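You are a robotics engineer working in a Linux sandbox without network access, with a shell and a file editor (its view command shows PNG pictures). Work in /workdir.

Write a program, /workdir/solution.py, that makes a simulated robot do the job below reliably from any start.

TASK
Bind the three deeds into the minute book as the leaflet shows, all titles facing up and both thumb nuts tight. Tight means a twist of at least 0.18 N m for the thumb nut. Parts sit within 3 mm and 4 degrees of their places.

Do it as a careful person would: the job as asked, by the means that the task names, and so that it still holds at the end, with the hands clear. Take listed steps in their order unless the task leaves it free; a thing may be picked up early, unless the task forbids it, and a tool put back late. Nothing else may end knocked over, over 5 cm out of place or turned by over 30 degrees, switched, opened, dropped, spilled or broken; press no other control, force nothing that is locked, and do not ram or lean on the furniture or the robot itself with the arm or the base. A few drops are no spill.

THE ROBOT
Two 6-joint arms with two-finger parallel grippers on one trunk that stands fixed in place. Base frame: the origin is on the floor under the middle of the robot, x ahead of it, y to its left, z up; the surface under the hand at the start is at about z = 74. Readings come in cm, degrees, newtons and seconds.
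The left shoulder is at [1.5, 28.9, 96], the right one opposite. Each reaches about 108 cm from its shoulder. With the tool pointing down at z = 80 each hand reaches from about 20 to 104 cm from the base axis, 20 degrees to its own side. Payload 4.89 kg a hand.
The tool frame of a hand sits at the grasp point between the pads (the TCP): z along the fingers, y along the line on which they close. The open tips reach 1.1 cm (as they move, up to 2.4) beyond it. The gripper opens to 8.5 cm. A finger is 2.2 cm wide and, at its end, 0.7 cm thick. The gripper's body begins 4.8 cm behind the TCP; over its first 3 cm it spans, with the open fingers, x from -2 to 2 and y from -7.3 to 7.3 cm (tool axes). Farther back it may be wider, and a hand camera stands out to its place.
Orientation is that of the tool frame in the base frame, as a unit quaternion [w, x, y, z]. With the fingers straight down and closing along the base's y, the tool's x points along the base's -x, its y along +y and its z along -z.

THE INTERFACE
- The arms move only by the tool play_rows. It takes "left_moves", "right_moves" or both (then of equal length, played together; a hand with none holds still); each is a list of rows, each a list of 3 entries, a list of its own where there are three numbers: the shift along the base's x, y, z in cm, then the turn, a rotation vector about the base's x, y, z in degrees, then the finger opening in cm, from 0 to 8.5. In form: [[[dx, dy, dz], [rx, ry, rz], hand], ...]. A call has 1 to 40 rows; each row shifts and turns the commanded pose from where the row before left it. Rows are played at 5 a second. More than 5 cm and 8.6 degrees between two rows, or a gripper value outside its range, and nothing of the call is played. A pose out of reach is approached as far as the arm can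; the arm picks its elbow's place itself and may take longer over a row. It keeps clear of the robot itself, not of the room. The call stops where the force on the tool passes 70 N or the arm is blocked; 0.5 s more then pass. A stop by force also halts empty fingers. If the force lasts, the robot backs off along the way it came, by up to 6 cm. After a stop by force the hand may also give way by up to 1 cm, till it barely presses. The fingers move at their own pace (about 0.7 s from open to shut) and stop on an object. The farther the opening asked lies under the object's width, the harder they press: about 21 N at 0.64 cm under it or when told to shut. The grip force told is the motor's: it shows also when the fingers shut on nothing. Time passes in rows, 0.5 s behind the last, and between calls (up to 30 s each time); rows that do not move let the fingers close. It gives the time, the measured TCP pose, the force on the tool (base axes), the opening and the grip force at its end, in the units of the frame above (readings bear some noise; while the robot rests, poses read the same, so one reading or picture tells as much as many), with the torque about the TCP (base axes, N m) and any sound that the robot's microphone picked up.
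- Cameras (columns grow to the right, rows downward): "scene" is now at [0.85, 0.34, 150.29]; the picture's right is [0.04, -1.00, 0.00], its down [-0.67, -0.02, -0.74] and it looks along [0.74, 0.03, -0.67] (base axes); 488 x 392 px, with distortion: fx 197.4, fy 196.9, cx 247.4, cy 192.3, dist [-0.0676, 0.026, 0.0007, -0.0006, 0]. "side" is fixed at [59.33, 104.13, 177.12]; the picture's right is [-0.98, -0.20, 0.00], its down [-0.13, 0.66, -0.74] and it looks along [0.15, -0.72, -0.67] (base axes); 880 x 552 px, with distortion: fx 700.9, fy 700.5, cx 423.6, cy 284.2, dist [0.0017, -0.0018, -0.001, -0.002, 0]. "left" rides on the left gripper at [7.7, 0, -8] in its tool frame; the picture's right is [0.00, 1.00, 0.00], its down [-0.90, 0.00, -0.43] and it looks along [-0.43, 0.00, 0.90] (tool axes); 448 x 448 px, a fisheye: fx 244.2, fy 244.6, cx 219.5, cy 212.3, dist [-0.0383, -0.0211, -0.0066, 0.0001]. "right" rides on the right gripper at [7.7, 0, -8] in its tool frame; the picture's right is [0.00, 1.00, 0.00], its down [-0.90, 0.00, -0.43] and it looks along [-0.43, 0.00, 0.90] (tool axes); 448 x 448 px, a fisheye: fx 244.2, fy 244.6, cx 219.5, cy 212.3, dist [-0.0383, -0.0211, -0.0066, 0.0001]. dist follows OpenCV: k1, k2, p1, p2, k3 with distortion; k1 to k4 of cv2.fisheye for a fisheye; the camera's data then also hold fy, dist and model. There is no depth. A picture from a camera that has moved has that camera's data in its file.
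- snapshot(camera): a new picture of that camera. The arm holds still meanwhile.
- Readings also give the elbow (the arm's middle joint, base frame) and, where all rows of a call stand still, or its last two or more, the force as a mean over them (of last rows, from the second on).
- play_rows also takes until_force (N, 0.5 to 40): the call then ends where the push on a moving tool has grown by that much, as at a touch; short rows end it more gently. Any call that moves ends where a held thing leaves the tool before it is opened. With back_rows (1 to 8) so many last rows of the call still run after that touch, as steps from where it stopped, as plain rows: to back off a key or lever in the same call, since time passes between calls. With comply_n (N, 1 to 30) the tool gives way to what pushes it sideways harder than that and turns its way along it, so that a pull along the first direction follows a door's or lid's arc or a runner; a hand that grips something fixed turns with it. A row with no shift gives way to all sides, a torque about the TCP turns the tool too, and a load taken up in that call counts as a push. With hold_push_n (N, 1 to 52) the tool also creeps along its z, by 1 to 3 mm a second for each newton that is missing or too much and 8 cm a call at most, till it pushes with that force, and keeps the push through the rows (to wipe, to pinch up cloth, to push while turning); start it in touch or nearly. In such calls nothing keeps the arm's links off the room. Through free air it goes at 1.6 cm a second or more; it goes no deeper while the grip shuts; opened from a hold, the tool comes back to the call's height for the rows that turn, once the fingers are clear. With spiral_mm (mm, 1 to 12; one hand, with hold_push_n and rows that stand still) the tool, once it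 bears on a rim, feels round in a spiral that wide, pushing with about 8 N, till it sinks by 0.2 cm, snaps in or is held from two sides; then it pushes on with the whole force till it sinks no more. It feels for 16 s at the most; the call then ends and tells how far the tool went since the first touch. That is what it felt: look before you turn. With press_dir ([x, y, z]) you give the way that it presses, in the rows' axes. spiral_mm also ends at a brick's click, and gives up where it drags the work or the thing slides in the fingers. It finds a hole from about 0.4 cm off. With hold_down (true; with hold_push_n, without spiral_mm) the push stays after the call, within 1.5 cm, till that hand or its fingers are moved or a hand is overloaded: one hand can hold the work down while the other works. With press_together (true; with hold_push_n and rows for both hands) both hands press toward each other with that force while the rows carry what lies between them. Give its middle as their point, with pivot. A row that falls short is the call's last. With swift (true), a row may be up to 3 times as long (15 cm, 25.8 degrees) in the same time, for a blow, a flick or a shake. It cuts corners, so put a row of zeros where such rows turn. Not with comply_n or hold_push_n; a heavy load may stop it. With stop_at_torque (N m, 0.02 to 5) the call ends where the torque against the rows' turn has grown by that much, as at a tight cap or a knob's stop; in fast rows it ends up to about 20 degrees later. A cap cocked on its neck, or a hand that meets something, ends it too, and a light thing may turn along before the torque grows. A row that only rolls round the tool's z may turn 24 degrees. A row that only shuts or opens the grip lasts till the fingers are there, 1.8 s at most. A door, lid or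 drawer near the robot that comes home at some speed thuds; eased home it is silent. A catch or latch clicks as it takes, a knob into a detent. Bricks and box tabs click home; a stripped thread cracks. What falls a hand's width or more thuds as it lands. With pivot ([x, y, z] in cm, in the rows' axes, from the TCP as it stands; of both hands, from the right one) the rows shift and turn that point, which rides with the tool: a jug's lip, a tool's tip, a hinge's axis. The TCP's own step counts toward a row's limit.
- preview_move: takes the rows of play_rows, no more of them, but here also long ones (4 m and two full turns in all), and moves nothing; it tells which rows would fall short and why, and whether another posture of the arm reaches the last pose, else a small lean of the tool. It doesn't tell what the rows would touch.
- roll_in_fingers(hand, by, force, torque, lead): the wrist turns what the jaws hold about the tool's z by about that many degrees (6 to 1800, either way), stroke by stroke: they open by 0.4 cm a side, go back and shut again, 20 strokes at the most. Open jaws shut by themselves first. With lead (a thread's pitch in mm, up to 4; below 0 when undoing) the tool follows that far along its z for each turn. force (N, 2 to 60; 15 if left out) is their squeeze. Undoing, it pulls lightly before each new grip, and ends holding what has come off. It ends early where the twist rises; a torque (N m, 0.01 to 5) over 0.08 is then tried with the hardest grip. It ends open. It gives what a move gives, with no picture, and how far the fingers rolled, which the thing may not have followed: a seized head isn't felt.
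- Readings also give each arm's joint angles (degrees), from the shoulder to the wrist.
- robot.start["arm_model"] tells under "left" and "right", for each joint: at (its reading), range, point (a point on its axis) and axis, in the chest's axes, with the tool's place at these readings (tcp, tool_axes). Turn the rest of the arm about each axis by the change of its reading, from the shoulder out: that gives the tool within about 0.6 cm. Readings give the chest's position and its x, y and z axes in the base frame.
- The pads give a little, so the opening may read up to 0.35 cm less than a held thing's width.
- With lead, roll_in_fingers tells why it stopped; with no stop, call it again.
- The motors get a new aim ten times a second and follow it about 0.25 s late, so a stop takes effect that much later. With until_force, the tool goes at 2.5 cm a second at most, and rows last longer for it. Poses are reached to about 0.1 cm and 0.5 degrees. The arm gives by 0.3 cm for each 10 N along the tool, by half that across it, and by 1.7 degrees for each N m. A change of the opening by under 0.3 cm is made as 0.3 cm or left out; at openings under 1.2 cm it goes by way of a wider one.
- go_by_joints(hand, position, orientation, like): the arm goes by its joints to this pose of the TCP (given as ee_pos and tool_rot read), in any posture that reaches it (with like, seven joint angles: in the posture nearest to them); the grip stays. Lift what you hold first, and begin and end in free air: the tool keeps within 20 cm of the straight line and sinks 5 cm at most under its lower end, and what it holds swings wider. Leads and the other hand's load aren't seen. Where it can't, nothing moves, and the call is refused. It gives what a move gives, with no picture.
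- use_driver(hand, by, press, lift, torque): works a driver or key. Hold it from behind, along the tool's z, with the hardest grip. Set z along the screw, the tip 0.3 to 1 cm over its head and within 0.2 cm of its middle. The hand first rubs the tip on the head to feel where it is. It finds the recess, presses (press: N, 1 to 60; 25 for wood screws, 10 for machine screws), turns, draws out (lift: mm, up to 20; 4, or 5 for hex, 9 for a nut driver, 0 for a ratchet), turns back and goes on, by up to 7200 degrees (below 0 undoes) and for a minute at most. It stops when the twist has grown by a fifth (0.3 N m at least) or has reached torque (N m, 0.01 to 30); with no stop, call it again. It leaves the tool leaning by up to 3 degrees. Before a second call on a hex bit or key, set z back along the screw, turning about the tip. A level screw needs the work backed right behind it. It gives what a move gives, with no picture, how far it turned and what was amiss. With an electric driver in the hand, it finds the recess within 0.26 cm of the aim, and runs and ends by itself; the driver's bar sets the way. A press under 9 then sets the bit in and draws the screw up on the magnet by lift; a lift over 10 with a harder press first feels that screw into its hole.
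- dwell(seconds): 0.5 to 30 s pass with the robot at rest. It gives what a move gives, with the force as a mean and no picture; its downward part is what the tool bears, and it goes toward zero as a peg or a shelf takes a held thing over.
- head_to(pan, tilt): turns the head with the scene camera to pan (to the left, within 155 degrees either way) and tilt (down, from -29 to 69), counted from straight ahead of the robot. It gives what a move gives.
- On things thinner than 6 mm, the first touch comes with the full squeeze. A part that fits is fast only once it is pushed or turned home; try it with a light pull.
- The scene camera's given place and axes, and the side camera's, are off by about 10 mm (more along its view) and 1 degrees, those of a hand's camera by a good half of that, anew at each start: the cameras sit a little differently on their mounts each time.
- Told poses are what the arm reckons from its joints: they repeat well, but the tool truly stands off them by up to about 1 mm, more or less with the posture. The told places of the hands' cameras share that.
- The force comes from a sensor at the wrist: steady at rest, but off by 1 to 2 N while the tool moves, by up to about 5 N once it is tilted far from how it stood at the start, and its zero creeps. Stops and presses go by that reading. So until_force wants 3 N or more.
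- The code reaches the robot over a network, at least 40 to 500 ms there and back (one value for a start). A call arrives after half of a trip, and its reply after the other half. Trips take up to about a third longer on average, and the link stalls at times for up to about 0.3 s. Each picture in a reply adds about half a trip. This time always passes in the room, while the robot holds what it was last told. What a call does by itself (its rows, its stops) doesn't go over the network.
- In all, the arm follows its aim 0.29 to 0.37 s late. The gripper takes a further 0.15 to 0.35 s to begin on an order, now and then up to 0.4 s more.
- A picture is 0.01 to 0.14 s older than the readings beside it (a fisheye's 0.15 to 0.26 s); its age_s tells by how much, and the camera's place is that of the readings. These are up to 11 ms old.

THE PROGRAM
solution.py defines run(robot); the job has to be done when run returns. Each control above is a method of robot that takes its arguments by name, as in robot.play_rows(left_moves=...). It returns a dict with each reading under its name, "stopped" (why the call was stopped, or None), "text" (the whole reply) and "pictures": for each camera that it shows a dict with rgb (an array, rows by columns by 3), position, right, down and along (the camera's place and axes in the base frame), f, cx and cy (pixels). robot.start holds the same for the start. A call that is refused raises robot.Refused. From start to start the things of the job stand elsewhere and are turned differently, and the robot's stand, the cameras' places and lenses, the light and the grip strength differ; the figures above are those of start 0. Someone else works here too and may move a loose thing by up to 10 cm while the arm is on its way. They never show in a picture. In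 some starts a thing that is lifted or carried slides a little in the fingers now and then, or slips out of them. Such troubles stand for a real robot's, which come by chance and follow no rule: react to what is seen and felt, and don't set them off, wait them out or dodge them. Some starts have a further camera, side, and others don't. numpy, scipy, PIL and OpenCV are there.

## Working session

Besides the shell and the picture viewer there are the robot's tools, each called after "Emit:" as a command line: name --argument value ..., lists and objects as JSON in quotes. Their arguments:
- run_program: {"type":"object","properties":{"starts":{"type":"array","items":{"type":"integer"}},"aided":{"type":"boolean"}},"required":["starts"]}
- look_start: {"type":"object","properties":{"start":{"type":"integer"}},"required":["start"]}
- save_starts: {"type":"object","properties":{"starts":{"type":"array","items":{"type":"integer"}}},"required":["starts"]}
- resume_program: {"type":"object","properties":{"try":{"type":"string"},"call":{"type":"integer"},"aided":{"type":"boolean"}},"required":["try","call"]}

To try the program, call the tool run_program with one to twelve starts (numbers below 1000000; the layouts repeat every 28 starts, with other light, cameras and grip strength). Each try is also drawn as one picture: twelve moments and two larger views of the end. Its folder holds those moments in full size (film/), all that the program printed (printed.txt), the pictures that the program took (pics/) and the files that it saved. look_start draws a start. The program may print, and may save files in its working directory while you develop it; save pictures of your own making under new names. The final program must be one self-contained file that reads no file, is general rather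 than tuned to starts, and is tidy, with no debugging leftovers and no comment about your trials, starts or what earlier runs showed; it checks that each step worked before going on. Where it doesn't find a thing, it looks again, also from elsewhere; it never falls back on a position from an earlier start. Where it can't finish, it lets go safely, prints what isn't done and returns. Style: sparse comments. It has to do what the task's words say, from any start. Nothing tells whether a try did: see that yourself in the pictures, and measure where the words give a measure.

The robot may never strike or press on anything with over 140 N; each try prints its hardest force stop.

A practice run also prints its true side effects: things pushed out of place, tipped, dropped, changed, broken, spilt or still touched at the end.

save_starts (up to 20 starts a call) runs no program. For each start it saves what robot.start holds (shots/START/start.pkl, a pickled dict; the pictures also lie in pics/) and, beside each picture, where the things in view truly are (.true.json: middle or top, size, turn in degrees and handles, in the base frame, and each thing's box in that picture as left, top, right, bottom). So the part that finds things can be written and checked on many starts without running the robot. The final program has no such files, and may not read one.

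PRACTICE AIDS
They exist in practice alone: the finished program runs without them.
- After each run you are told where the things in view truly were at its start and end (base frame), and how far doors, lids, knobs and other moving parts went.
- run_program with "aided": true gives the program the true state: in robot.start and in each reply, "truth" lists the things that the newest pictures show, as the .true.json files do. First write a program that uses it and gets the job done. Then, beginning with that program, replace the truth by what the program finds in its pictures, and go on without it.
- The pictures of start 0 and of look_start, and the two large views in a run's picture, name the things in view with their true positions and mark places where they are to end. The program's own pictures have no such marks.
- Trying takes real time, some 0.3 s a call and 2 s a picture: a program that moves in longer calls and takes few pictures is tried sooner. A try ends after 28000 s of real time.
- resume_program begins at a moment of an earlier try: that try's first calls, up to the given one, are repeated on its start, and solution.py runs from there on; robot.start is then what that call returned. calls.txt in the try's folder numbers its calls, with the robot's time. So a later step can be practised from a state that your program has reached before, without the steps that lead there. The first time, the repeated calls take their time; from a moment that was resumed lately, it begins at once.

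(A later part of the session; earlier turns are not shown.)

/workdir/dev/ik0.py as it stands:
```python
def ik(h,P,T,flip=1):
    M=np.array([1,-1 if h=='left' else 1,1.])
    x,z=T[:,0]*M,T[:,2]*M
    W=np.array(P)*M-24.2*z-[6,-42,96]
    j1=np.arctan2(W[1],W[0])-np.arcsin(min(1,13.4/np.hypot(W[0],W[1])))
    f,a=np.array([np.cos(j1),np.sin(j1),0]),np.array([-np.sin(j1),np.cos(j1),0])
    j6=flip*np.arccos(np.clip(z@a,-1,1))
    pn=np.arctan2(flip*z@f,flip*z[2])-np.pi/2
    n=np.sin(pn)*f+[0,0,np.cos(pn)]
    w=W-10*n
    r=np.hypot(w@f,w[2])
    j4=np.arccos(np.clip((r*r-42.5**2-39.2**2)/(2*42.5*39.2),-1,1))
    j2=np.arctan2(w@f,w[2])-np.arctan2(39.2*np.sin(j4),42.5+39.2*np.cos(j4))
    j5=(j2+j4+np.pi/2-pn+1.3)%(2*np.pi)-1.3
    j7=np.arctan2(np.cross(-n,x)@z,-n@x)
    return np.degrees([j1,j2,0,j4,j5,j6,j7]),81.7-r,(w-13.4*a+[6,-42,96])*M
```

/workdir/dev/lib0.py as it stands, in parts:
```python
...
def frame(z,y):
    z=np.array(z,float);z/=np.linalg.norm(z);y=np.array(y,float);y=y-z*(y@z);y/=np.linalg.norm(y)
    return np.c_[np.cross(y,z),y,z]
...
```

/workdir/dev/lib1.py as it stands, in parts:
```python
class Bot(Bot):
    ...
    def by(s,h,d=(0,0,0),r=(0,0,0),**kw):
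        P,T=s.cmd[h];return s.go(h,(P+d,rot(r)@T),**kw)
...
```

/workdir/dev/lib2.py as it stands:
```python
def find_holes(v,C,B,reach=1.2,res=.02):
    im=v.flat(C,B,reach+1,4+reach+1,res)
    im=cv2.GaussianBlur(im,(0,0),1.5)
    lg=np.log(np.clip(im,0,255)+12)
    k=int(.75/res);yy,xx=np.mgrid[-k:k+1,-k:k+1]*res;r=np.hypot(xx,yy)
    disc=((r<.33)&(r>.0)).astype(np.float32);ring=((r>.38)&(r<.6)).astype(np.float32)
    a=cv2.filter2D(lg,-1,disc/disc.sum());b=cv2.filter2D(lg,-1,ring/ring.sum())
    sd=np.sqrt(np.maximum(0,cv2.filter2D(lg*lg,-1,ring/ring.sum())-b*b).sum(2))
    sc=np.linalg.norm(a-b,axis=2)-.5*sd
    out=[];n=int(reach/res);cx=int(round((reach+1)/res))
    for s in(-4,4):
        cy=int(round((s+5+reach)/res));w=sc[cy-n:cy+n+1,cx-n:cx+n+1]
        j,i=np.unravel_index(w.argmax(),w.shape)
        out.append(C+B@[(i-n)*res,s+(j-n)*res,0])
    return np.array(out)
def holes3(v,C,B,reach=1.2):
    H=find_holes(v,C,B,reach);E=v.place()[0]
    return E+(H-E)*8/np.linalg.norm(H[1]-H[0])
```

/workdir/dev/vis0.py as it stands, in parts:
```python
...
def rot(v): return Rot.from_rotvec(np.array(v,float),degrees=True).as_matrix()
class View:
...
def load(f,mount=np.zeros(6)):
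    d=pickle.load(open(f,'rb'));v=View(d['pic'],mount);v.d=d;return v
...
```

View /workdir/w/m.png

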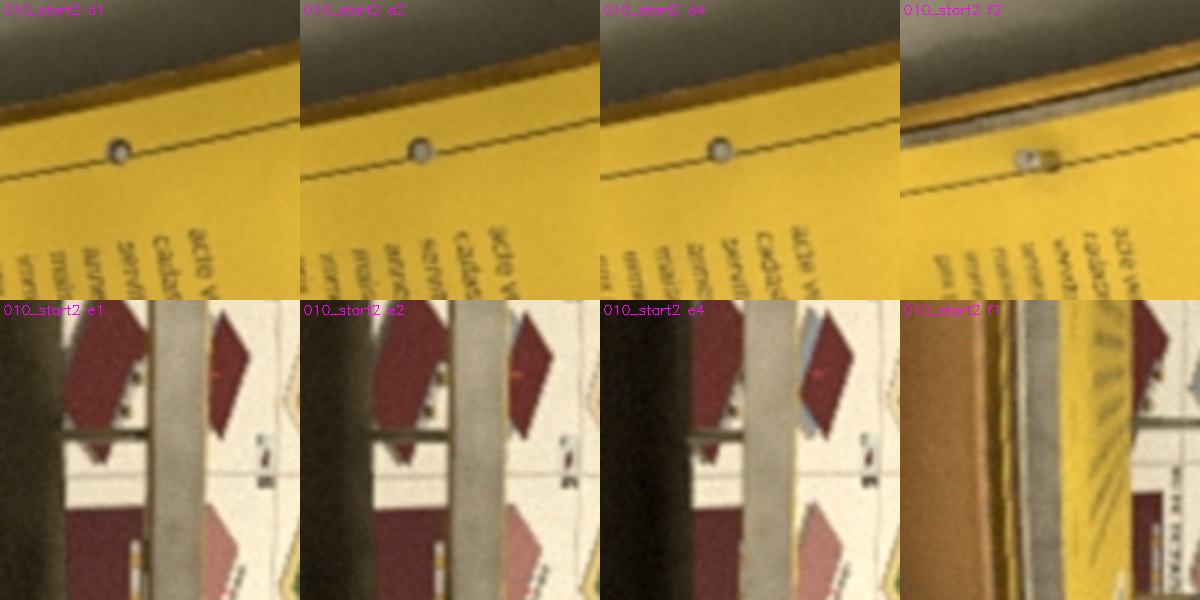

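View /workdir/w/m1.png

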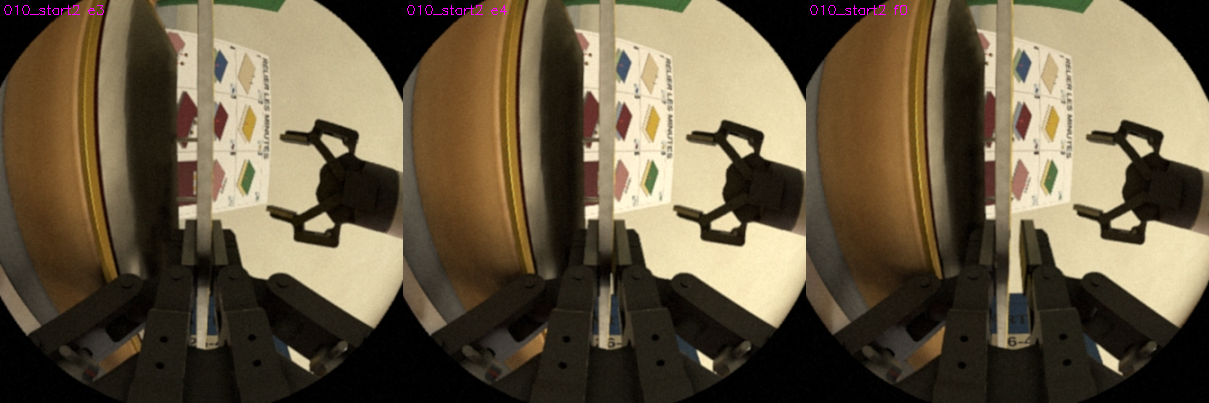

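```bash
cd /workdir && cat runs/010_start2/calls.txt | sed -n 14,24p; cat > dev/e7.py <<'EOF'
def run(robot):
    b=Bot(robot);h='right';o='left';b.rep=lambda *a:None
    mount=np.array([-.0357,0,.9927,-.215,.1037,-.3876])
    c=np.array([79.457,28.617,79.4]);B=rot([0,0,.8]);post=c+B@[9.3,0,4]
    def see(z):
        v=View(robot.snapshot(camera=o)['pictures'][o],mount)
        H=holes3(v,np.r_[post[:2],z],B);m=H.mean(0);d=B.T@(H[1]-H[0]);a=np.degrees(np.arctan2(-d[0],d[1]))
        return m,a
    for off in [(0,0),(-.05,0),(-.1,0),(-.15,0),(-.2,0),(0,-.05),(0,-.1),(0,-.15),(0,-.2),(.05,0),(.1,0),(.15,0),(0,.05),(0,.1),(0,.15),(0,.2)]:
        m,a=see(84.3)
        b.by(h,np.r_[post[:2],84.3]+B@[*off,0]-m)
        out=''
        for dz in(.7,.5,.4):
            r=b.by(h,[0,0,-dz],step=.25);m,a=see(m[2]-dz)
            out+=' | %s %.2f M %.2f'%((B.T@(m-post)).round(2),a,r['right_torque'][1])
            if r['right_torque'][1]<.45: break
        print(off,out)
        b.by(h,[0,0,85.35-b.cmd[h][0][2]],step=.5)
EOF
cat dev/lib0.py dev/ik0.py dev/lib1.py dev/vis0.py dev/lib2.py dev/e7.py > solution.py
```

```text
14 29.4 s snapshot
15 30.4 s play_rows
16 30.5 s snapshot
17 31.6 s play_rows
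18 31.7 s snapshot
19 32.8 s play_rows
20 32.9 s snapshot
21 34.2 s play_rows
22 34.3 s snapshot
23 34.5 s snapshot
24 35.8 s play_rows
```

Emit:
resume_program --try "010_start2" --call 19 --aided true

```text
start 2: the program ran to its end; ended at 138 s after 132 calls; force stops 0; side effects: mb yellow is still touched; picture: runs/011_start2/film.png
truly, at the start (base frame, cm): yellow punched deed middle [75.4, -2.9, 85.5], turned -5.0 degrees; green punched deed middle [81.1, 58.4, 85.5], turned 177.0 degrees; blue punched deed middle [76.2, 6.1, 85.5], turned -5.0 degrees; red book cover middle [81.5, 67.4, 86.0], turned 177.0 degrees; clamp bar middle [63.9, 30.1, 74.5], turned -86.0 degrees; thumb nut middle [73.7, 48.6, 74.8], turned -57.0 degrees; thumb nut middle [58.2, 20.3, 74.8], turned -66.0 degrees; deed holder middle [75.8, 1.6, 77.0], turned -95.0 degrees; back board middle [79.5, 28.6, 81.2], turned -89.0 degrees
truly, at the end (base frame, cm): yellow punched deed middle [79.6, 28.9, 84.7], turned -89.0 degrees; green punched deed middle [81.1, 58.4, 85.5], turned 177.0 degrees; blue punched deed middle [76.2, 6.1, 85.5], turned -5.0 degrees; red book cover middle [81.5, 67.4, 86.0], turned 177.0 degrees; clamp bar middle [63.9, 30.1, 74.5], turned -86.0 degrees; thumb nut middle [73.7, 48.6, 74.8], turned -57.0 degrees; thumb nut middle [58.2, 20.3, 74.8], turned -66.0 degrees; back board middle [79.6, 28.7, 81.2], turned -89.0 degrees; leaflet middle [113.3, 34.9, 87.3], turned -95.0 degrees; deed holder middle [75.8, 1.6, 77.0], turned -95.0 degrees; deed holder middle [81.3, 62.9, 77.0], turned -93.0 degrees
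(0, 0)  | [ 0.01 -0.04  0.34] 0.00 M 0.78 | [ 0.08  0.04 -0.3 ] 0.14 M 0.78 | [-0.02  0.01 -0.75] 1.44 M 0.73
(-0.05, 0)  | [-0.01  0.    0.35] 0.00 M 0.71 | [-0.04 -0.06 -0.15] -0.00 M 0.80 | [-0.04 -0.08 -0.41] 0.14 M 0.74
(-0.1, 0)  | [-0.03  0.05  0.39] 0.00 M 0.72 | [-0.12  0.07 -0.01] 0.00 M 0.72 | [-0.11  0.07 -0.11] 0.00 M 0.37
(-0.15, 0)  | [-0.15  0.01  0.34] 0.14 M 0.76 | [ 0.01  0.05 -0.61] 1.32 M 0.75 | [-0.02 -0.11 -0.26] -0.00 M 0.73
(-0.2, 0)  | [-0.12  0.04  0.72] 0.00 M 0.43
(0, -0.05)  | [-0.04 -0.05  0.24] -0.00 M 0.74 | [ 0.05 -0.11 -0.31] -0.14 M 0.74 | [-0.04 -0.09 -0.31] 0.56 M 0.81
(0, -0.1)  | [ 0.03 -0.15  0.2 ] -0.14 M 0.74 | [-0.03 -0.11 -0.2 ] 0.14 M 0.72 | [-0.06 -0.07 -0.35] 0.71 M 0.79
(0, -0.15)  | [-0.02 -0.17  0.29] -0.00 M 0.79 | [-0.01 -0.12 -0.21] 0.14 M 0.77 | [-0.04 -0.09 -0.36] 0.42 M 0.74
(0, -0.2)  | [ 0.03 -0.17  0.3 ] 0.00 M 0.72 | [ 0.06 -0.21 -0.25] 0.00 M 0.66 | [-0.04 -0.1  -0.31] 0.28 M 0.75
(0.05, 0)  | [-0.02  0.04  0.39] 0.14 M 0.74 | [-0.01 -0.   -0.31] 0.00 M 0.75 | [ 0.02  0.14 -1.12] 0.58 M 0.79
(0.1, 0)  | [0.06 0.05 0.34] 0.14 M 0.81 | [ 0.14  0.1  -0.36] 0.14 M 0.75 | [ 0.02 -0.1  -0.26] 0.14 M 0.76
(0.15, 0)  | [0.12 0.01 0.58] 0.14 M 0.42
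(0, 0.05)  | [-0.08  0.07  0.34] -0.29 M 0.72 | [ 0.02  0.17 -0.07] 0.14 M 0.56 | [ 0.02  0.2  -0.12] 0.00 M 0.20
(0, 0.1)  | [-0.03  0.09  0.34] 0.14 M 0.72 | [ 0.04  0.19 -0.21] 0.00 M 0.78 | [ 0.   -0.05 -0.21] 0.56 M 0.77
(0, 0.15)  | [-0.04  0.09  0.29] 0.00 M 0.74 | [ 0.04  0.17 -0.16] 0.00 M 0.73 | [ 0.03  0.18 -0.21] -0.14 M 0.36
(0, 0.2)  | [0.05 0.21 0.76] 0.00 M 0.36
```

```bash
cd /workdir && python3 -c "
import pickle
D=pickle.load(open('shots/0/start.pkl','rb'))
for h in('left','right'): print(D['arm_model'][h]['range'])
print(D.keys()); print({k:(v if k!='rgb' else v.shape) for k,v in D['pictures']['left'].items()})
print(D['text'][:1500])
"; cat shots/2/pics/000_side.true.json | head -c 1500
```

```text
[[-170.0, 170.0], [-95.0, 112.0], [0.0, 0.0], [2.0, 164.0], [-66.0, 273.0], [-170.0, 170.0], [-175.0, 175.0]]
[[-170.0, 170.0], [-95.0, 112.0], [0.0, 0.0], [2.0, 164.0], [-66.0, 273.0], [-170.0, 170.0], [-175.0, 175.0]]
dict_keys(['stopped', 'text', 'time', 'left_ee_pos', 'left_tool_rot', 'left_contact_force', 'left_torque', 'left_finger_gap', 'left_grip_force', 'left_joint angles', 'left_elbow', 'right_ee_pos', 'right_tool_rot', 'right_contact_force', 'right_torque', 'right_finger_gap', 'right_grip_force', 'right_joint angles', 'right_elbow', 'chest position', 'chest axes', 'head pan, tilt', 'pictures', 'arm_model'])
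{'position': array([ 47.33,  11.16, 118.47]), 'right': array([ 0.0012,  1.    , -0.001 ]), 'down': array([ 9.024e-01, -7.000e-04,  4.309e-01]), 'along': array([ 0.4309, -0.0014, -0.9024]), 'f': 244.2, 'cx': 219.5, 'cy': 212.3, 'fy': 244.6, 'dist': array([-0.0383, -0.0211, -0.0066,  0.0001]), 'model': 'fisheye', 'age_s': 0.188, 'rgb': (448, 448, 3)}
time: 0.0
left_ee_pos: [54.97, 11.05, 110.47]
left_tool_rot: [0.0, 0.0, 1.0, 0.0]
left_contact_force: [0.0, 0.0, 0.0]
left_torque: [0.0, 0.0, 0.0]
left_finger_gap: 8.52
left_grip_force: 0.0
left_joint angles: [19.0, 9.9, 0.0, 84.8, 94.7, 90.0, 19.0]
left_elbow: [12.7, 39.01, 137.89]
right_ee_pos: [57.11, -35.49, 112.99]
right_tool_rot: [-0.001, 0.0, 1.0, 0.0]
right_contact_force: [0.0, 0.0, 0.0]
right_torque: [0.0, 0.0, 0.0]
right_finger_gap: 8.52
right_grip_force: 0.1
right_joint angles: [-7.8, 0.8, 0.0, 91.1, 91.8, 90.0, -7.9]
right_elbow: [6.7, -41.4, 138.5]
chest position: [0.02, -0.01, 95.99]
chest axes: [[1.0, 0.0001, 0.0], [-0.0001, 1.0, 0.0], [0.0, 0.0, 1.0]]
head pan, tilt: [2.1, 42.2]
{"time_s": 0.0, "things": [{"name": "yellow punched deed", "centre": [75.4, -2.9, 85.5], "size": [29.7, 21.0, 0.6], "yaw": -5.0, "tilt": 90, "foot_top_z": [75.0, 96.0], "box": [361, 135, 498, 223]}, {"name": "green punched deed", "centre": [81.1, 58.4, 85.5], "size": [29.7, 21.0, 0.6], "yaw": 177.0, "tilt": 90, "foot_top_z": [75.0, 96.0], "box": [242, 394, 444, 475]}, {"name": "blue punched deed", "centre": [76.2, 6.1, 85.5], "size": [29.7, 21.0, 0.6], "yaw": -5.0, "tilt": 90, "foot_top_z": [75.0, 96.0], "box": [349, 162, 492, 251]}, {"name": "red book cover", "centre": [81.5, 67.4, 86.0], "size": [30.7, 22.0, 0.4], "yaw": 177.0, "tilt": 90, "foot_top_z": [75.0, 97.0], "box": [212, 451, 437, 531]}, {"name": "clamp bar", "centre": [63.9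, 30.1, 74.5], "size": [16.0, 2.0, 1.0], "yaw": -86.0, "tilt": 0, "foot_top_z": [74.0, 75.0], "box": [461, 300, 471, 370]}, {"name": "thumb nut", "centre": [73.7, 48.6, 74.8], "size": [2.5, 2.5, 1.6], "yaw": -57.0, "tilt": 0, "foot_top_z": [74.0, 75.6], "box": [399, 404, 414, 419]}, {"name": "thumb nut", "centre": [58.2, 20.3, 74.8], "size": [2.5, 2.5, 1.6], "yaw": -66.0, "tilt": 0, "foot_top_z": [74.0, 75.6], "box": [490, 291, 502, 303]}, {"name": "deed holder", "centre": [75.8, 1.6, 77.0], "size": [15.0, 24.0, 6.0], "yaw": -95.0, "tilt": 0, "foot_top_z": [74.0, 80.0], "box": [369, 221, 472, 261]}, {"name": "back board", "centre": [79.5, 28.6, 81.2], "size": [30.7, 22.0, 4.4], "yaw": -89.0, "tilt": 0, "foot_top_z": [79.0, 83.4], "box": [322, 24
```

```bash
mkdir -p /workdir/src && cd /workdir/src && cat > a_base.py <<'EOF'
"""Binds the three deeds into the minute book. Lengths in cm, angles in degrees, base frame."""
import cv2
import numpy as np
from scipy.ndimage import gaussian_filter1d, map_coordinates
from scipy.optimize import least_squares
from scipy.spatial.transform import Rotation

TABLE, BOARD, POST_TOP = 74.0, 79.4, 83.4
POSTS = np.array([[9.3, -4, 0], [9.3, 4, 0]])
UP = np.array([0, 0, 1.0])
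DOWN = np.diag([-1.0, 1, -1])
EYE = np.array([7.7, 0, -8])
EYE_AXES = np.array([[0, -.9026, -.4305], [1, 0, 0], [0, -.4305, .9026]])


class Trouble(Exception):
    pass


def rot(x=0, y=0, z=0):
    return Rotation.from_rotvec([x, y, z], degrees=True).as_matrix()


def turn_of(R):
    return Rotation.from_matrix(R).as_rotvec(degrees=True)


def heading(v):
    return np.degrees(np.arctan2(v[1], v[0]))


def at(point, z):
    return np.array([point[0], point[1], z])


def leaning(azimuth, tilt, roll=0):
    """Tool axes with the fingers tilted from straight down toward the azimuth."""
    return rot(z=azimuth) @ rot(y=-tilt) @ rot(z=roll) @ DOWN


def norm(v):
    return np.linalg.norm(v, axis=-1)


EOF
cat > b_arm.py <<'EOF'
class Arm:
    """An arm with its commanded pose (P, T), its finger opening and its camera."""

    def __init__(self, robot, name):
        self.robot, self.name = robot, name
        self.side = 1 if name == 'right' else -1
        self.base = np.array([6, -42 * self.side, 96])
        self.reply, self.gap, self.mount = robot.start, 8.5, np.zeros(6)
        self.P, self.T = self.measured()

    def read(self, key):
        return np.array(self.reply[f'{self.name}_{key}'])

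    def measured(self):
        return self.read('ee_pos'), Rotation.from_quat(np.roll(self.read('tool_rot'), -1)).as_matrix()

    def solve(self, P, T, flip=1):
        """Joint angles, reach to spare and height of the forearm's end; flip picks the wrist's posture."""
        mirror = np.array([1, self.side, 1])
        x, z = T[:, 0] * mirror, T[:, 2] * mirror
        wrist = (P - self.base) * mirror - 24.2 * z
        pan = np.arctan2(wrist[1], wrist[0]) - np.arcsin(min(1, 13.4 / norm(wrist[:2])))
        ahead, aside = np.array([np.cos(pan), np.sin(pan), 0]), np.array([-np.sin(pan), np.cos(pan), 0])
        pitch = np.arctan2(flip * z @ ahead, flip * z[2]) - np.pi / 2
        link = np.sin(pitch) * ahead + np.cos(pitch) * UP
        end = wrist - 10 * link
        span = np.hypot(end @ ahead, end[2])
        elbow = np.arccos(np.clip((span ** 2 - 42.5 ** 2 - 39.2 ** 2) / (2 * 42.5 * 39.2), -1, 1))
        lift = np.arctan2(end @ ahead, end[2]) - np.arctan2(39.2 * np.sin(elbow), 42.5 + 39.2 * np.cos(elbow))
        joints = [pan, lift, 0, elbow, (lift + elbow + np.pi / 2 - pitch + 1.3) % (2 * np.pi) - 1.3,
                  flip * np.arccos(np.clip(z @ aside, -1, 1)), np.arctan2(np.cross(x, link) @ z, -link @ x)]
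        return np.degrees(joints), 81.7 - span, end[2] + 96

    def spare(self, P, T, flip=1):
        return self.solve(P, T, flip)[1]

    def bearing(self, point):
        return heading(point - self.base)

    def move(self, *way, gap=None, step=4.0, turn=7.5, **options):
        """Goes straight through the poses; returns whether it got to the last one."""
        self.gap = self.gap if gap is None else gap
        P, T, rows = self.P, self.T, []
        for P1, T1 in way:
            shift, spin = P1 - P, turn_of(T1 @ T.T)
            n = max(1, int(np.ceil(max(norm(shift) / step, norm(spin) / turn) - 1e-6)))
            rows += [[(shift / n).tolist(), (spin / n).tolist(), self.gap]] * n
            P, T = np.array(P1, float), T1
        for i in range(0, len(rows), 40):
            self.reply = self.robot.play_rows(**{f'{self.name}_moves': rows[i:i + 40]}, **options)
            if self.reply['stopped'] or 'out of reach' in self.reply['text']:
                self.P, self.T = self.measured()
                return False
        self.P, self.T = P, T
        return True

    def shift(self, by, **options):
        return self.move((self.P + by, self.T), **options)

    def travel(self, *way, **options):
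        """A move through free air, which has to arrive."""
        for _ in range(3):
            if self.move(*way, **options):
                P, T = self.measured()
                if norm(P - self.P) < .3 and norm(turn_of(T @ self.T.T)) < .9:
                    return
                self.P, self.T, way = P, T, way[-1:]
            else:
                break
        raise Trouble(f'the {self.name} arm did not get through')

    def grip(self, gap):
        self.move((self.P, self.T), (self.P, self.T), gap=gap)
        return float(self.read('finger_gap'))

    def look(self):
        return View(self.robot.snapshot(camera=self.name)['pictures'][self.name], self.mount)


EOF
cat > c_view.py <<'EOF'
class View:
    """A picture from a hand's fisheye; mount corrects the camera's told place and axes."""

    def __init__(self, picture, mount):
        self.rgb = picture['rgb'].astype(np.float32)
        self.told = np.array(picture['position'])
        self.told_axes = Rotation.from_matrix(np.c_[picture['right'], picture['down'], picture['along']]).as_matrix()
        self.focal = np.array([picture['f'], picture['fy']])
        self.middle = np.array([picture['cx'], picture['cy']])
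        self.lens = [*picture['dist'][::-1], 1]
        self.remount(mount)

    def remount(self, mount):
        self.eye, self.axes = self.told + self.told_axes @ mount[:3], self.told_axes @ rot(*mount[3:])

    def pixels(self, points):
        c = (points - self.eye) @ self.axes
        r = norm(c[..., :2]) + 1e-9
        angle = np.minimum(np.arctan2(r, c[..., 2]), 1.25)
        return c[..., :2] * (angle * np.polyval(self.lens, angle ** 2) / r)[..., None] * self.focal + self.middle

    def onto(self, points, z):
        """Where the lines of sight through the points meet the height z."""
        ray = points - self.eye
        return self.eye + ray * ((z - self.eye[2]) / ray[..., 2:])

    def flat(self, centre, R, half, res):
        """The patch of a plane round centre: rows run along R's x, columns along its y."""
        a, b = (np.arange(-round(h / res), round(h / res) + 1) * res for h in half)
        uv = self.pixels(centre + a[:, None, None] * R[:, 0] + b[:, None] * R[:, 1]).astype(np.float32)
        return cv2.remap(self.rgb, uv[..., 0], uv[..., 1], cv2.INTER_CUBIC).clip(0, 255)


def board_outline(pose):
    """Points on the back board's edge and their outward normals; pose is x, y, z, yaw."""
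    points, normals = [], []
    for s in (1, -1):
        for y in np.linspace(-14.6, 14.6, 30):
            points.append([11 * s, y, 0])
            normals.append([s, 0, 0])
        for x in np.linspace(-10.3, 10.3, 22):
            points.append([x, 15.35 * s, 0])
            normals.append([0, s, 0])
    R = rot(z=pose[3])
    return pose[:3] + np.array(points) @ R.T, np.array(normals) @ R.T


def trace_edge(view, points, normals, reach):
    """The steepest fall from cream to brass within reach (pixels) of each outline point."""
    uv = view.pixels(points)
    along = view.pixels(points + .05 * np.cross(normals, UP)) - uv
    along /= norm(along)[:, None] + 1e-9
    out = along[:, ::-1] * [1, -1]
    out *= np.sign(((view.pixels(points + .05 * normals) - uv) * out).sum(1))[:, None]
    steps = np.arange(-reach - 2, reach + 2.01, .25)
    lines = [uv[:, None] + steps[:, None] * out[:, None] + k * along[:, None] for k in (-1.5, -.5, .5, 1.5)]
    profile = np.mean([map_coordinates(view.rgb[..., 2], line.T[::-1], order=1).T for line in lines], 0)
    fall = -4 * gaussian_filter1d(profile, 2.5, axis=1, order=1)
    i, n = fall[:, 8:-8].argmax(1) + 8, np.arange(len(uv))
    a, b, c = fall[n, i - 1], fall[n, i], fall[n, i + 1]
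    offset = steps[i] + .25 * np.clip(.5 * (a - c) / (a - 2 * b + c - 1e-9), -1, 1)
    good = (b > 6) & (i > 8) & (i < len(steps) - 9) & (norm(uv - view.middle) < 205)
    return uv + offset[:, None] * out, out, good


def fit_board(views, pose, fixed=False):
    """The board's pose and the camera's mount that fit the board's outline in all views."""
    x = np.r_[pose, np.zeros(7)]
    for reach in (9, 6, 3, 2):
        seen = []
        for view in views:
            view.remount(x[4:10])
            seen.append(trace_edge(view, *board_outline(x[:4]), reach))

        def misfit(x):
            points, errors = board_outline(x[:4])[0], []
            for view, (uv, out, good) in zip(views, seen):
                view.remount(x[4:10])
                errors.append((((view.pixels(points) - uv) * out).sum(1) + x[10])[good])
            return np.r_[np.concatenate(errors), .5 * x[4:], (x[:4] - pose) * (5 if fixed else [0, 0, 3, 0])]

        fit = least_squares(misfit, x, loss='soft_l1' if reach > 3 else 'cauchy', f_scale=.4)
        x = fit.x
    return x[:4], x[4:10], np.sum(np.abs(fit.fun) < .6) / len(views)


EOF
cat > ../dev/dbg.py <<'EOF'
import pickle as _pk, time as _time
np.set_printoptions(precision=2, suppress=True, linewidth=220)
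_N=[0];TRUTH={};VERB=[True]
_move=Arm.move
def _mv(s,*way,**kw):
    ok=_move(s,*way,**kw);r=s.reply;h=s.name
    for t in r.get('truth') or []: TRUTH[t['name']]=t
    if VERB[0] or not ok:
        P,T=s.measured()
        print('t=%.0f'%r['time'],h[0],P,'dP',P-s.P,'dR',turn_of(T@s.T.T).round(1),'F',r[h+'_contact_force'],'M',r[h+'_torque'],'g',r[h+'_finger_gap'],r[h+'_grip_force'],*(['q',np.round(r[h+'_joint angles']).astype(int)] if VERB[0]==2 or not ok else []),
          '' if ok else [l for l in r['text'].split('\n') if not l.startswith(('left_','right_','time','chest','head'))],*[l for l in r['text'].split('\n') if ok and not l.startswith(('left_','right_','time','chest','head'))])
    return ok
Arm.move=_mv
def _look(s,name=''):
    r=s.robot.snapshot(camera=s.name);p=r['pictures'][s.name]
    for t in r.get('truth') or []: TRUTH[t['name']]=t
    n='v%03d%s'%(_N[0],name);_N[0]+=1
    _pk.dump({'pic':p,'mount':s.mount,'P':s.P,'T':s.T,'hand':s.name,'truth':r.get('truth')},open(n+'.pkl','wb'))
    cv2.imwrite(n+'.png',p['rgb'][:,:,::-1]);return View(p,s.mount)
Arm.look=_look
def side(robot,name):
    r=robot.snapshot(camera='side');cv2.imwrite(name+'.png',r['pictures']['side']['rgb'][:,:,::-1])
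    return r.get('truth')
def tell(robot,key,name='side'):
    for t in side(robot,name) or []:
        if key in t['name']: print('    ',t['name'],t['centre'],t['yaw'],t['tilt'],t['foot_top_z'])
EOF
cat > ../dev/e8.py <<'EOF'
def find_holes(v,C,B,reach=1.2,res=.02):
    im=cv2.GaussianBlur(v.flat(C,B,(reach+1,5+reach),res),(0,0),1.5)
    lg=np.log(im+12)
    k=int(.75/res);r=np.hypot(*np.mgrid[-k:k+1,-k:k+1])*res
    disc=(r<.33).astype(np.float32);ring=((r>.38)&(r<.6)).astype(np.float32)
    a=cv2.filter2D(lg,-1,disc/disc.sum());b=cv2.filter2D(lg,-1,ring/ring.sum())
    sd=np.sqrt(np.maximum(0,cv2.filter2D(lg*lg,-1,ring/ring.sum())-b*b).sum(2))
    sc=np.linalg.norm(a-b,axis=2)-.5*sd
    out=[];n=int(reach/res);cx=int(round((reach+1)/res))
    for s in(-4,4):
        cy=int(round((s+5+reach)/res));w=sc[cx-n:cx+n+1,cy-n:cy+n+1]
        i,j=np.unravel_index(w.argmax(),w.shape)
        out.append(C+B@[(i-n)*res,s+(j-n)*res,0])
    H=np.array(out);return v.eye+(H-v.eye)*8/norm(H[1]-H[0])
def aimed(arm,target,T,distance,up=12):
    ray=T@EYE_AXES@[0,-np.sin(np.radians(up)),np.cos(np.radians(up))]
    P=target-distance*ray-T@EYE;P[2]=max(P[2],103)
    back=rot(z=arm.bearing(P))[:,0]
    while arm.spare(P,T)<2: P=P-back
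    return P,T
def watch_pose(arm,post):
    best=None
    for az in range(-45,46,5):
        for tilt in (25,30,35,40,45):
            T=leaning(az,tilt,180)
            for roll in (155,165,175,-175,-165):
                T=leaning(az,tilt,roll)
                for back in range(14):
                    P=post+[0,0,20]-back*rot(z=az)[:,0]-T@EYE
                    q,spare,low=arm.solve(P,T)
                    if spare>1.5: break
                if spare>1.5 and low>105 and 0<q[6]<170:
                    cost=back+.02*abs(az)+.02*tilt+.02*(180-abs(roll))
                    if best is None or cost<best[0]: best=(cost,P,az,tilt,roll)
    print('watch',best)
    return best[1:]
def park(arm): return np.array([55,-50*arm.side,112.]),DOWN
def cross_way(arm):
    way=[]
    for ph in np.arange(0,113,7.):
        T=rot(x=arm.side*ph)@DOWN
        way.append((np.array([50,-28.6*arm.side,102+44*max(np.cos(np.radians(ph)),.25)])+24.2*T[:,2],T))
    return way
def watch_way(arm,P,az,tilt,roll):
    roll=roll%360 if arm.name=='left' else -(-roll%360)
    p0=park(arm)[0];p1=P-8*rot(z=az)[:,0];p1[2]=108
    return [(p0+(p1-p0)*k,leaning(az*k,tilt*k,roll*k)) for k in(.33,.67,1)]+[(P,leaning(az,tilt,roll))]
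def lay(arm,eye,c,yaw,top,thick,wide,al,book,B):
    post=book+B@[9.3,0,4]
    Td=leaning(yaw,al);u=rot(z=yaw)[:,0];G=at(c,top)+Td[:,2]
    arm.travel((G+[0,0,10]-3*u,Td),gap=3);arm.move((G,Td),step=2);arm.grip(0)
    way=[]
    for dz in(3,7,12,17,22,26):
        k=0
        while arm.spare(G+[0,0,dz]-k*u,Td)<1: k+=.5
        way.append((G+[0,0,dz]-k*u,Td))
    arm.travel(*way,*cross_way(arm))
    Tp=B@rot(y=4)@rot(z=-arm.side*al)@rot(y=-90)@rot(z=-90*arm.side)@DOWN
    H=Td.T@(at(c,top-wide+(1.2 if thick>.5 else 1.7))-G)
    P=post+[0,0,1.2]-Tp@H
    ww=watch_way(eye,*watch_pose(eye,post));eye.travel(*ww);eye.look('posts')
    arm.travel((P+[-6,0,20],Tp),(P+[-6,0,2],Tp),(P,Tp),step=3,turn=6)
    z=POST_TOP+1.2+thick/2
    for i in range(5):
        v=eye.look('holes');Hs=find_holes(v,at(post,z),B);m=Hs.mean(0);z=m[2];a=heading(B.T@(Hs[1]-Hs[0]))-90
        print('   holes',B.T@(m-post),'yaw %.2f'%a)
        if abs(a)<.3 and norm((m-post)[:2])<.05 and i: break
        R=rot(z=-a if abs(a)>.3 else 0);goal=at(post,POST_TOP+thick+.3)
        arm.move((goal+R@(arm.P-m),R@arm.T));z=goal[2]
    M0=(B.T@arm.read('torque'))[1]
    for dz in (1.0,.8):
        arm.shift([0,0,-dz],step=.25);eye.look('down')
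        for k in range(12):
            if M0-(B.T@arm.read('torque'))[1]<.22: break
            print('blocked')
            arm.shift(rot(z=k*137)@[.12,0,0]);arm.shift(rot(z=k*137)@[-.12,0,0])
    arm.grip(thick+.6);arm.shift(B@[-4.5,0,0],step=.5);eye.look('laid')
    arm.travel((arm.P+B@[-3,0,0],Tp),(arm.P+[-6,0,20],Tp),*cross_way(arm)[::-1],park(arm))
    eye.travel(*ww[-2::-1],park(eye))
def run(robot):
    VERB[0]=2
    L,R=Arm(robot,'left'),Arm(robot,'right')
    L.travel(park(L));R.travel(park(R))
    pose=np.array([79.2,28.9,BOARD,0])
    for arm in (L,R):
        az=arm.bearing(pose[:3]);views=[]
        for tilt,roll,d in((10,0,36),(25,-80*arm.side,36),(25,80*arm.side,36),(35,150*-arm.side,30)):
            p=aimed(arm,pose[:3],leaning(az,tilt,roll),d)
            if abs(roll)>100: arm.travel(((arm.P+p[0])/2,leaning(az,tilt,0)))
            arm.travel(p);views.append(arm.look('cal'))
        pose1,arm.mount,q=fit_board(views,pose,arm is R);print(pose1,arm.mount,q)
        if arm is L: pose=pose1
        arm.travel(((arm.P+park(arm)[0])/2,leaning(az,20,-70*arm.side)),park(arm))
    book,B=pose[:3],rot(z=pose[3])
    lay(R,L,[75.4,-2.9],-5,96,.6,21,-8,book,B);tell(robot,'yellow')
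    lay(L,R,[81.1,58.4],-3,96,.6,21,0,book,B);tell(robot,'green')
    lay(R,L,[76.2,6.1],-5,96,.6,21,-8,book,B);tell(robot,'blue')
    lay(L,R,[81.5,67.4],-3,97,.4,22,0,book,B);tell(robot,'red')
EOF
cd /workdir; cat src/a_base.py src/b_arm.py src/c_view.py dev/dbg.py dev/e8.py > solution.py
cat > dev/t6.py <<'EOF'
exec(open('/workdir/solution.py').read())
class R: start=_pk.load(open('/workdir/shots/2/start.pkl','rb'))
for h in('left','right'):
    a=Arm(R,h);print(a.solve(a.P,a.T),a.read('joint angles'))
    print(rot(y=-90)@rot(z=-90*a.side)@DOWN)
    w=watch_pose(a,np.array([88.8,28.7,83.4]))
    for p in watch_way(a,*w): print(a.solve(*p))
exec(open('/workdir/dev/lib0.py').read())
print(frame([1,0,0],[0,0,1]),frame([1,0,0],[0,0,-1]))
EOF
python3 dev/t6.py
```

```text
(array([ -7.05,  -7.63,   0.  , 105.9 ,  98.28,  90.  ,  -7.05]), np.float64(32.407115157156916), np.float64(132.48000000000002)) [ -7.1  -7.6   0.  105.9  98.3  90.   -7.1]
[[-0. -0.  1.]
 [-1.  0.  0.]
 [-0. -1. -0.]]
watch (0.7, array([85.3 , 29.68, 92.91]), -5, 25, 175)
(array([-16.43,   3.28,   0.  ,  94.29, 105.42,  87.45,  39.85]), np.float64(26.079195997778434), np.float64(133.26410041215928))
(array([ -8.8 ,  10.39,   0.  ,  91.58, 118.37,  86.52, 105.61]), np.float64(24.68476970782708), np.float64(129.67058093796848))
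(array([ -2.51,  18.89,   0.  ,  86.6 , 130.31,  86.83, 168.19]), np.float64(22.199307149104946), np.float64(125.73631899496662))
(array([ -1.64,  36.99,   0.  ,  82.52, 144.36,  87.2 , 168.98]), np.float64(20.247594267265285), np.float64(110.63754025879228))
(array([ 15.49,   7.18,   0.  ,  95.2 , 102.41,  89.89,  15.72]), np.float64(26.556482216987362), np.float64(129.76457007386446)) [ 15.5   7.2   0.   95.1 102.3  89.9  15.7]
[[-0.  0.  1.]
 [ 1.  0.  0.]
 [-0.  1. -0.]]
watch (6.6, array([84.16, 23.72, 92.58]), 30, 35, -165)
(array([  0.86,   4.35,   0.  ,  94.4 , 110.16,  88.2 ,  45.59]), np.float64(26.13736192082422), np.float64(132.4116209036529))
(array([ 21.  ,  22.54,   0.  ,  78.81, 124.79,  90.36, 111.37]), np.float64(18.53729001051714), np.float64(127.54218892444732))
(array([ 33.21,  49.23,   0.  ,  43.19, 127.38,  91.84, 167.63]), np.float64(5.726166013218517), np.float64(122.09376330097986))
(array([ 32.92,  71.05,   0.  ,  23.52, 129.54,  91.67, 167.39]), np.float64(1.7117696444903885), np.float64(106.67344299229983))
[[0. 0. 1.]
 [1. 0. 0.]
 [0. 1. 0.]] [[ 0.  0.  1.]
 [-1.  0.  0.]
 [ 0. -1.  0.]]
```

```bash
cd /workdir && cat src/a_base.py src/b_arm.py src/c_view.py dev/dbg.py dev/e8.py > solution.py && wc -l solution.py
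```

```text
333 solution.py
```

Emit:
run_program --starts '[2]' --aided true

```text
start 2: the program crashed; ended at 79 s after 29 calls; force stops 0; side effects: mb yellow is still touched; picture: runs/012_start2/film.png
truly, at the start (base frame, cm): yellow punched deed middle [75.4, -2.9, 85.5], turned -5.0 degrees; green punched deed middle [81.1, 58.4, 85.5], turned 177.0 degrees; blue punched deed middle [76.2, 6.1, 85.5], turned -5.0 degrees; red book cover middle [81.5, 67.4, 86.0], turned 177.0 degrees; clamp bar middle [63.9, 30.1, 74.5], turned -86.0 degrees; thumb nut middle [73.7, 48.6, 74.8], turned -57.0 degrees; thumb nut middle [58.2, 20.3, 74.8], turned -66.0 degrees; deed holder middle [75.8, 1.6, 77.0], turned -95.0 degrees; back board middle [79.5, 28.6, 81.2], turned -89.0 degrees
truly, at the end (base frame, cm): yellow punched deed middle [64.1, 18.9, 113.0], turned -50.0 degrees; green punched deed middle [81.1, 58.4, 85.5], turned 177.0 degrees; blue punched deed middle [76.2, 6.1, 85.5], turned -5.0 degrees; red book cover middle [81.5, 67.4, 86.0], turned 177.0 degrees; clamp bar middle [63.9, 30.1, 74.5], turned -86.0 degrees; thumb nut middle [73.7, 48.6, 74.8], turned -57.0 degrees; thumb nut middle [58.2, 20.3, 74.8], turned -66.0 degrees; back board middle [79.5, 28.6, 81.2], turned -89.0 degrees; leaflet middle [113.3, 34.9, 87.3], turned -95.0 degrees; deed holder middle [75.8, 1.6, 77.0], turned -95.0 degrees; deed holder middle [81.3, 62.9, 77.0], turned -93.0 degrees
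dP [-0.16  0.14 -0.11] dR [0.2 0.1 0.5] F [-0.3, 0.4, -0.2] M [-0.05, -0.03, 0.0] g 8.53 0.0 q [-25  -2   0  95  93  90 -25]  right joints allow a turn about the tool's z of: [200.0, -150.0]
t=58 r [ 72.12  -2.58 104.88] dP [-0.15  0.05 -0.13] dR [-0.3  0.   0.2] F [-0.5, -0.1, -0.1] M [0.02, -0.1, 0.0] g 3.05 0.1 q [20 44  0 40 77 87 24]  right joints allow a turn about the tool's z of: [150.0, -200.0]
t=60 r [75.14 -2.85 94.82] dP [-0.12  0.04 -0.19] dR [-0.2  0.   0.2] F [-0.9, 0.2, 0.3] M [-0.04, -0.13, 0.02] g 3.05 0.0 q [19 49  0 46 88 87 24]  right joints allow a turn about the tool's z of: [150.0, -190.0]
t=62 r [75.13 -2.86 94.82] dP [-0.13  0.03 -0.19] dR [-0.2  0.   0.1] F [-1.1, 0.1, 0.2] M [-0.07, -0.21, -0.1] g 0.6 39.6 q [19 49  0 46 88 87 24]  right joints allow a turn about the tool's z of: [150.0, -190.0]
t=69 r [ 49.85  -6.06 121.88] dP [-0.15  0.1  -0.19] dR [-0.4 -0.3 -0.1] F [1.3, 2.8, -2.0] M [-0.17, 0.0, 0.24] g 0.6 39.4 q [  0   5   0 125 130 -22   0]  right joints allow a turn about the tool's z of: [170.0, -170.0]
watch (0.7, array([85.31, 29.67, 92.76]), -5, 25, 175)
t=76 l [85.25 29.68 92.71] dP [-0.06  0.01 -0.05] dR [-0.1  0.  -0.2] F [0.0, -0.3, 1.2] M [0.02, 0.13, 0.02] g 8.53 0.0 q [ -2  37   0  83 145  87 169]  left joints allow a turn about the tool's z of: [340.0, 0.0]
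t=79 r [ 58.    14.61 111.64] dP [0. 0. 0.] dR [0. 0. 0.] F [2.4, -1.6, 5.9] M [0.79, -0.23, -0.14] g 0.75 39.0 q [ 37  21   0  96  36 -89 -84] ["right joints allow a turn about the tool's z of: [260.0, -90.0]", 'the left wrist leant on something, up to 79 N', 'hardest press of base, trunk or arm so far: 55 N', 'stops so far: 1', 'stopped in row 12 (left hand): the arm was blocked; the commanded pose is now the measured one']
Traceback (most recent call last):
  File "solution.py", line 330, in run
    lay(R,L,[75.4,-2.9],-5,96,.6,21,-8,book,B);tell(robot,'yellow')
    ~~~^^^^^^^^^^^^^^^^^^^^^^^^^^^^^^^^^^^^^^^
  File "solution.py", line 297, in lay
    arm.travel((P+[-6,0,20],Tp),(P+[-6,0,2],Tp),(P,Tp),step=3,turn=6)
    ~~~~~~~~~~^^^^^^^^^^^^^^^^^^^^^^^^^^^^^^^^^^^^^^^^^^^^^^^^^^^^^^^
  File "solution.py", line 114, in travel
    raise Trouble(f'the {self.name} arm did not get through')
<run_path>.Trouble: the right arm did not get through
```

```bash
cd /workdir && grep -n '^\[' runs/012_start2/printed.txt; python3 - <<'EOF'
s=open('dev/e8.py').read()
s=s.replace("""    ww=watch_way(eye,*watch_pose(eye,post));eye.travel(*ww);eye.look('posts')
    arm.travel((P+[-6,0,20],Tp),(P+[-6,0,2],Tp),(P,Tp),step=3,turn=6)
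""","""    arm.travel((P+[-6,0,20],Tp),(P+[-6,0,1],Tp),step=3,turn=6)
    ww=watch_way(eye,*watch_pose(eye,post));eye.travel(*ww);eye.look('posts')
    arm.travel((P,Tp),step=2)
""")
s=s.replace("""    arm.travel((arm.P+B@[-3,0,0],Tp),(arm.P+[-6,0,20],Tp),*cross_way(arm)[::-1],park(arm))
    eye.travel(*ww[-2::-1],park(eye))
""","""    eye.travel(*ww[-2::-1],park(eye))
    arm.travel((arm.P+B@[-3,0,0],Tp),(arm.P+[-6,0,20],Tp),*cross_way(arm)[::-1],park(arm))
""")
open('dev/e8.py','w').write(s)
s=open('dev/dbg.py').read()
s=s.replace("('left_','right_','time','chest','head')","('left_','right_','time','chest','head','left joints','right joints')")
open('dev/dbg.py','w').write(s)
EOF
sed -i 's/    VERB\[0\]=2/    VERB[0]=0/' dev/e8.py; cat src/a_base.py src/b_arm.py src/c_view.py dev/dbg.py dev/e8.py > solution.py
```

```text
8:[79.51 28.55 79.25  0.9 ] [-0.21  0.04  0.84 -0.21  0.38 -0.43] 101.75
15:[79.35 28.62 79.63  0.48] [-0.27  0.35  0.3   0.17 -0.05  0.05] 102.75
```

Emit:
run_program --starts '[2]' --aided true

```text
start 2: the program crashed; ended at 290 s after 157 calls; force stops 0; side effects: none; picture: runs/013_start2/film.png
truly, at the start (base frame, cm): yellow punched deed middle [75.4, -2.9, 85.5], turned -5.0 degrees; green punched deed middle [81.1, 58.4, 85.5], turned 177.0 degrees; blue punched deed middle [76.2, 6.1, 85.5], turned -5.0 degrees; red book cover middle [81.5, 67.4, 86.0], turned 177.0 degrees; clamp bar middle [63.9, 30.1, 74.5], turned -86.0 degrees; thumb nut middle [73.7, 48.6, 74.8], turned -57.0 degrees; thumb nut middle [58.2, 20.3, 74.8], turned -66.0 degrees; deed holder middle [75.8, 1.6, 77.0], turned -95.0 degrees; back board middle [79.5, 28.6, 81.2], turned -89.0 degrees
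truly, at the end (base frame, cm): yellow punched deed middle [79.5, 28.5, 79.7], turned -89.0 degrees; green punched deed middle [79.6, 28.7, 80.3], turned -89.0 degrees; blue punched deed middle [79.4, 28.6, 80.9], turned -89.0 degrees; red book cover middle [81.7, 67.4, 86.0], turned 177.0 degrees; clamp bar middle [63.9, 30.1, 74.5], turned -86.0 degrees; thumb nut middle [73.7, 48.6, 74.8], turned -57.0 degrees; thumb nut middle [58.2, 20.3, 74.8], turned -66.0 degrees; deed holder middle [81.3, 62.9, 77.0], turned -93.0 degrees
[79.57 28.57 79.12  0.7 ] [-0.11 -0.05  0.94 -0.31  0.18 -0.21] 102.5
[79.49 28.62 79.33  1.02] [-0.3   0.21  0.25 -0.04  0.14 -0.6 ] 105.0
watch (0.7, array([85.37, 29.66, 92.62]), -5, 25, 175)
   holes [0.53 1.12 1.45] yaw 2.92
   holes [ 0.03 -0.03  1.05] yaw -0.14
blocked
     yellow punched deed [79.5, 28.5, 79.7] -89.0 0 [79.4, 80.0]
watch (6.6, array([84.23, 23.7 , 92.3 ]), 30, 35, -165)
   holes [-1.05  0.38  1.61] yaw 1.59
   holes [0.03 0.22 1.19] yaw 1.29
   holes [-0.03 -0.18  1.  ] yaw -0.29
   holes [0.07 0.05 1.09] yaw -0.43
   holes [-0.04 -0.05  1.46] yaw -0.71
blocked
blocked
blocked
blocked
blocked
blocked
blocked
blocked
blocked
blocked
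blocked
blocked
blocked
blocked
blocked
blocked
blocked
blocked
blocked
blocked
blocked
blocked
blocked
blocked
     green punched deed [79.6, 28.7, 80.3] -89.0 0 [80.0, 80.6]
watch (0.7, array([85.37, 29.66, 92.62]), -5, 25, 175)
   holes [-0.15  0.2   1.43] yaw -0.15
   holes [0.08 0.01 1.23] yaw 0.00
   holes [-0.04 -0.01  1.14] yaw 0.00
blocked
blocked
     blue punched deed [79.4, 28.6, 80.9] -89.0 0 [80.6, 81.2]
t=290 l [ 81.43  67.3  108.8 ] dP [0. 0. 0.] dR [0. 0. 0.] F [0.3, 0.5, 0.0] M [-0.05, 0.05, 0.0] g 0.0 32.2 q [-28  44   0  36  80  90 -31] ['stopped in row 5 (left hand): the held thing left the tool; the commanded pose is now the measured one']
Traceback (most recent call last):
  File "solution.py", line 334, in run
    lay(L,R,[81.5,67.4],-3,97,.4,22,0,book,B);tell(robot,'red')
    ~~~^^^^^^^^^^^^^^^^^^^^^^^^^^^^^^^^^^^^^^
  File "solution.py", line 292, in lay
    arm.travel(*way,*cross_way(arm))
    ~~~~~~~~~~^^^^^^^^^^^^^^^^^^^^^^
  File "solution.py", line 114, in travel
    raise Trouble(f'the {self.name} arm did not get through')
<run_path>.Trouble: the left arm did not get through
```

```bash
cd /workdir && ls runs/013_start2/*.png | tr '\n' ' '; cat > dev/rect.py <<'EOF'
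import sys,glob
exec(open('/workdir/src/a_base.py').read());exec(open('/workdir/src/c_view.py').read())
import pickle
def load(f):
    d=pickle.load(open(f,'rb'));v=View(d['pic'],d['mount']);v.d=d;v.name=f.split('/')[-1][:-4];return v
def sheet(ims,cols,out,names=None):
    H=max(i.shape[0] for i in ims)+2;W=max(i.shape[1] for i in ims)+2
    M=np.zeros((-(-len(ims)//cols)*H,cols*W,3),np.uint8)
    for k,i in enumerate(ims):
        i=np.ascontiguousarray(i.clip(0,255).astype(np.uint8))
        if i.ndim==2: i=cv2.cvtColor(i,cv2.COLOR_GRAY2RGB)
        if names: cv2.putText(i,names[k],(3,12),0,.4,(255,0,255),1)
        M[k//cols*H:k//cols*H+i.shape[0],k%cols*W:k%cols*W+i.shape[1]]=i
    cv2.imwrite(out,M[:,:,::-1])
EOF
cat > dev/t7.py <<'EOF'
exec(open('/workdir/dev/rect.py').read())
B=rot(z=.8);post=np.array([79.5,28.6,79.4])+B@[9.3,0,4]
ims=[];N=[]
for f in sorted(glob.glob('/workdir/runs/013_start2/v*.pkl')):
    if 'cal' in f: continue
    v=load(f);z=84.4 if 'holes' in f else 83.4
    ims.append(v.flat(at(post,z),B,(1.6,5.5),.028)[::-1,::-1]);N.append(v.name)
sheet(ims,3,'/workdir/w/a.png',N)
EOF
python3 dev/t7.py
```

```text
runs/013_start2/film.png runs/013_start2/side.png runs/013_start2/v000cal.png runs/013_start2/v001cal.png runs/013_start2/v002cal.png runs/013_start2/v003cal.png runs/013_start2/v004cal.png runs/013_start2/v005cal.png runs/013_start2/v006cal.png runs/013_start2/v007cal.png runs/013_start2/v008posts.png runs/013_start2/v009holes.png runs/013_start2/v010holes.png runs/013_start2/v011down.png runs/013_start2/v012down.png runs/013_start2/v013laid.png runs/013_start2/v014posts.png runs/013_start2/v015holes.png runs/013_start2/v016holes.png runs/013_start2/v017holes.png runs/013_start2/v018holes.png runs/013_start2/v019holes.png runs/013_start2/v020down.png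 runs/013_start2/v021down.png runs/013_start2/v022laid.png runs/013_start2/v023posts.png runs/013_start2/v024holes.png runs/013_start2/v025holes.png runs/013_start2/v026holes.png runs/013_start2/v027down.png runs/013_start2/v028down.png runs/013_start2/v029laid.png 
```

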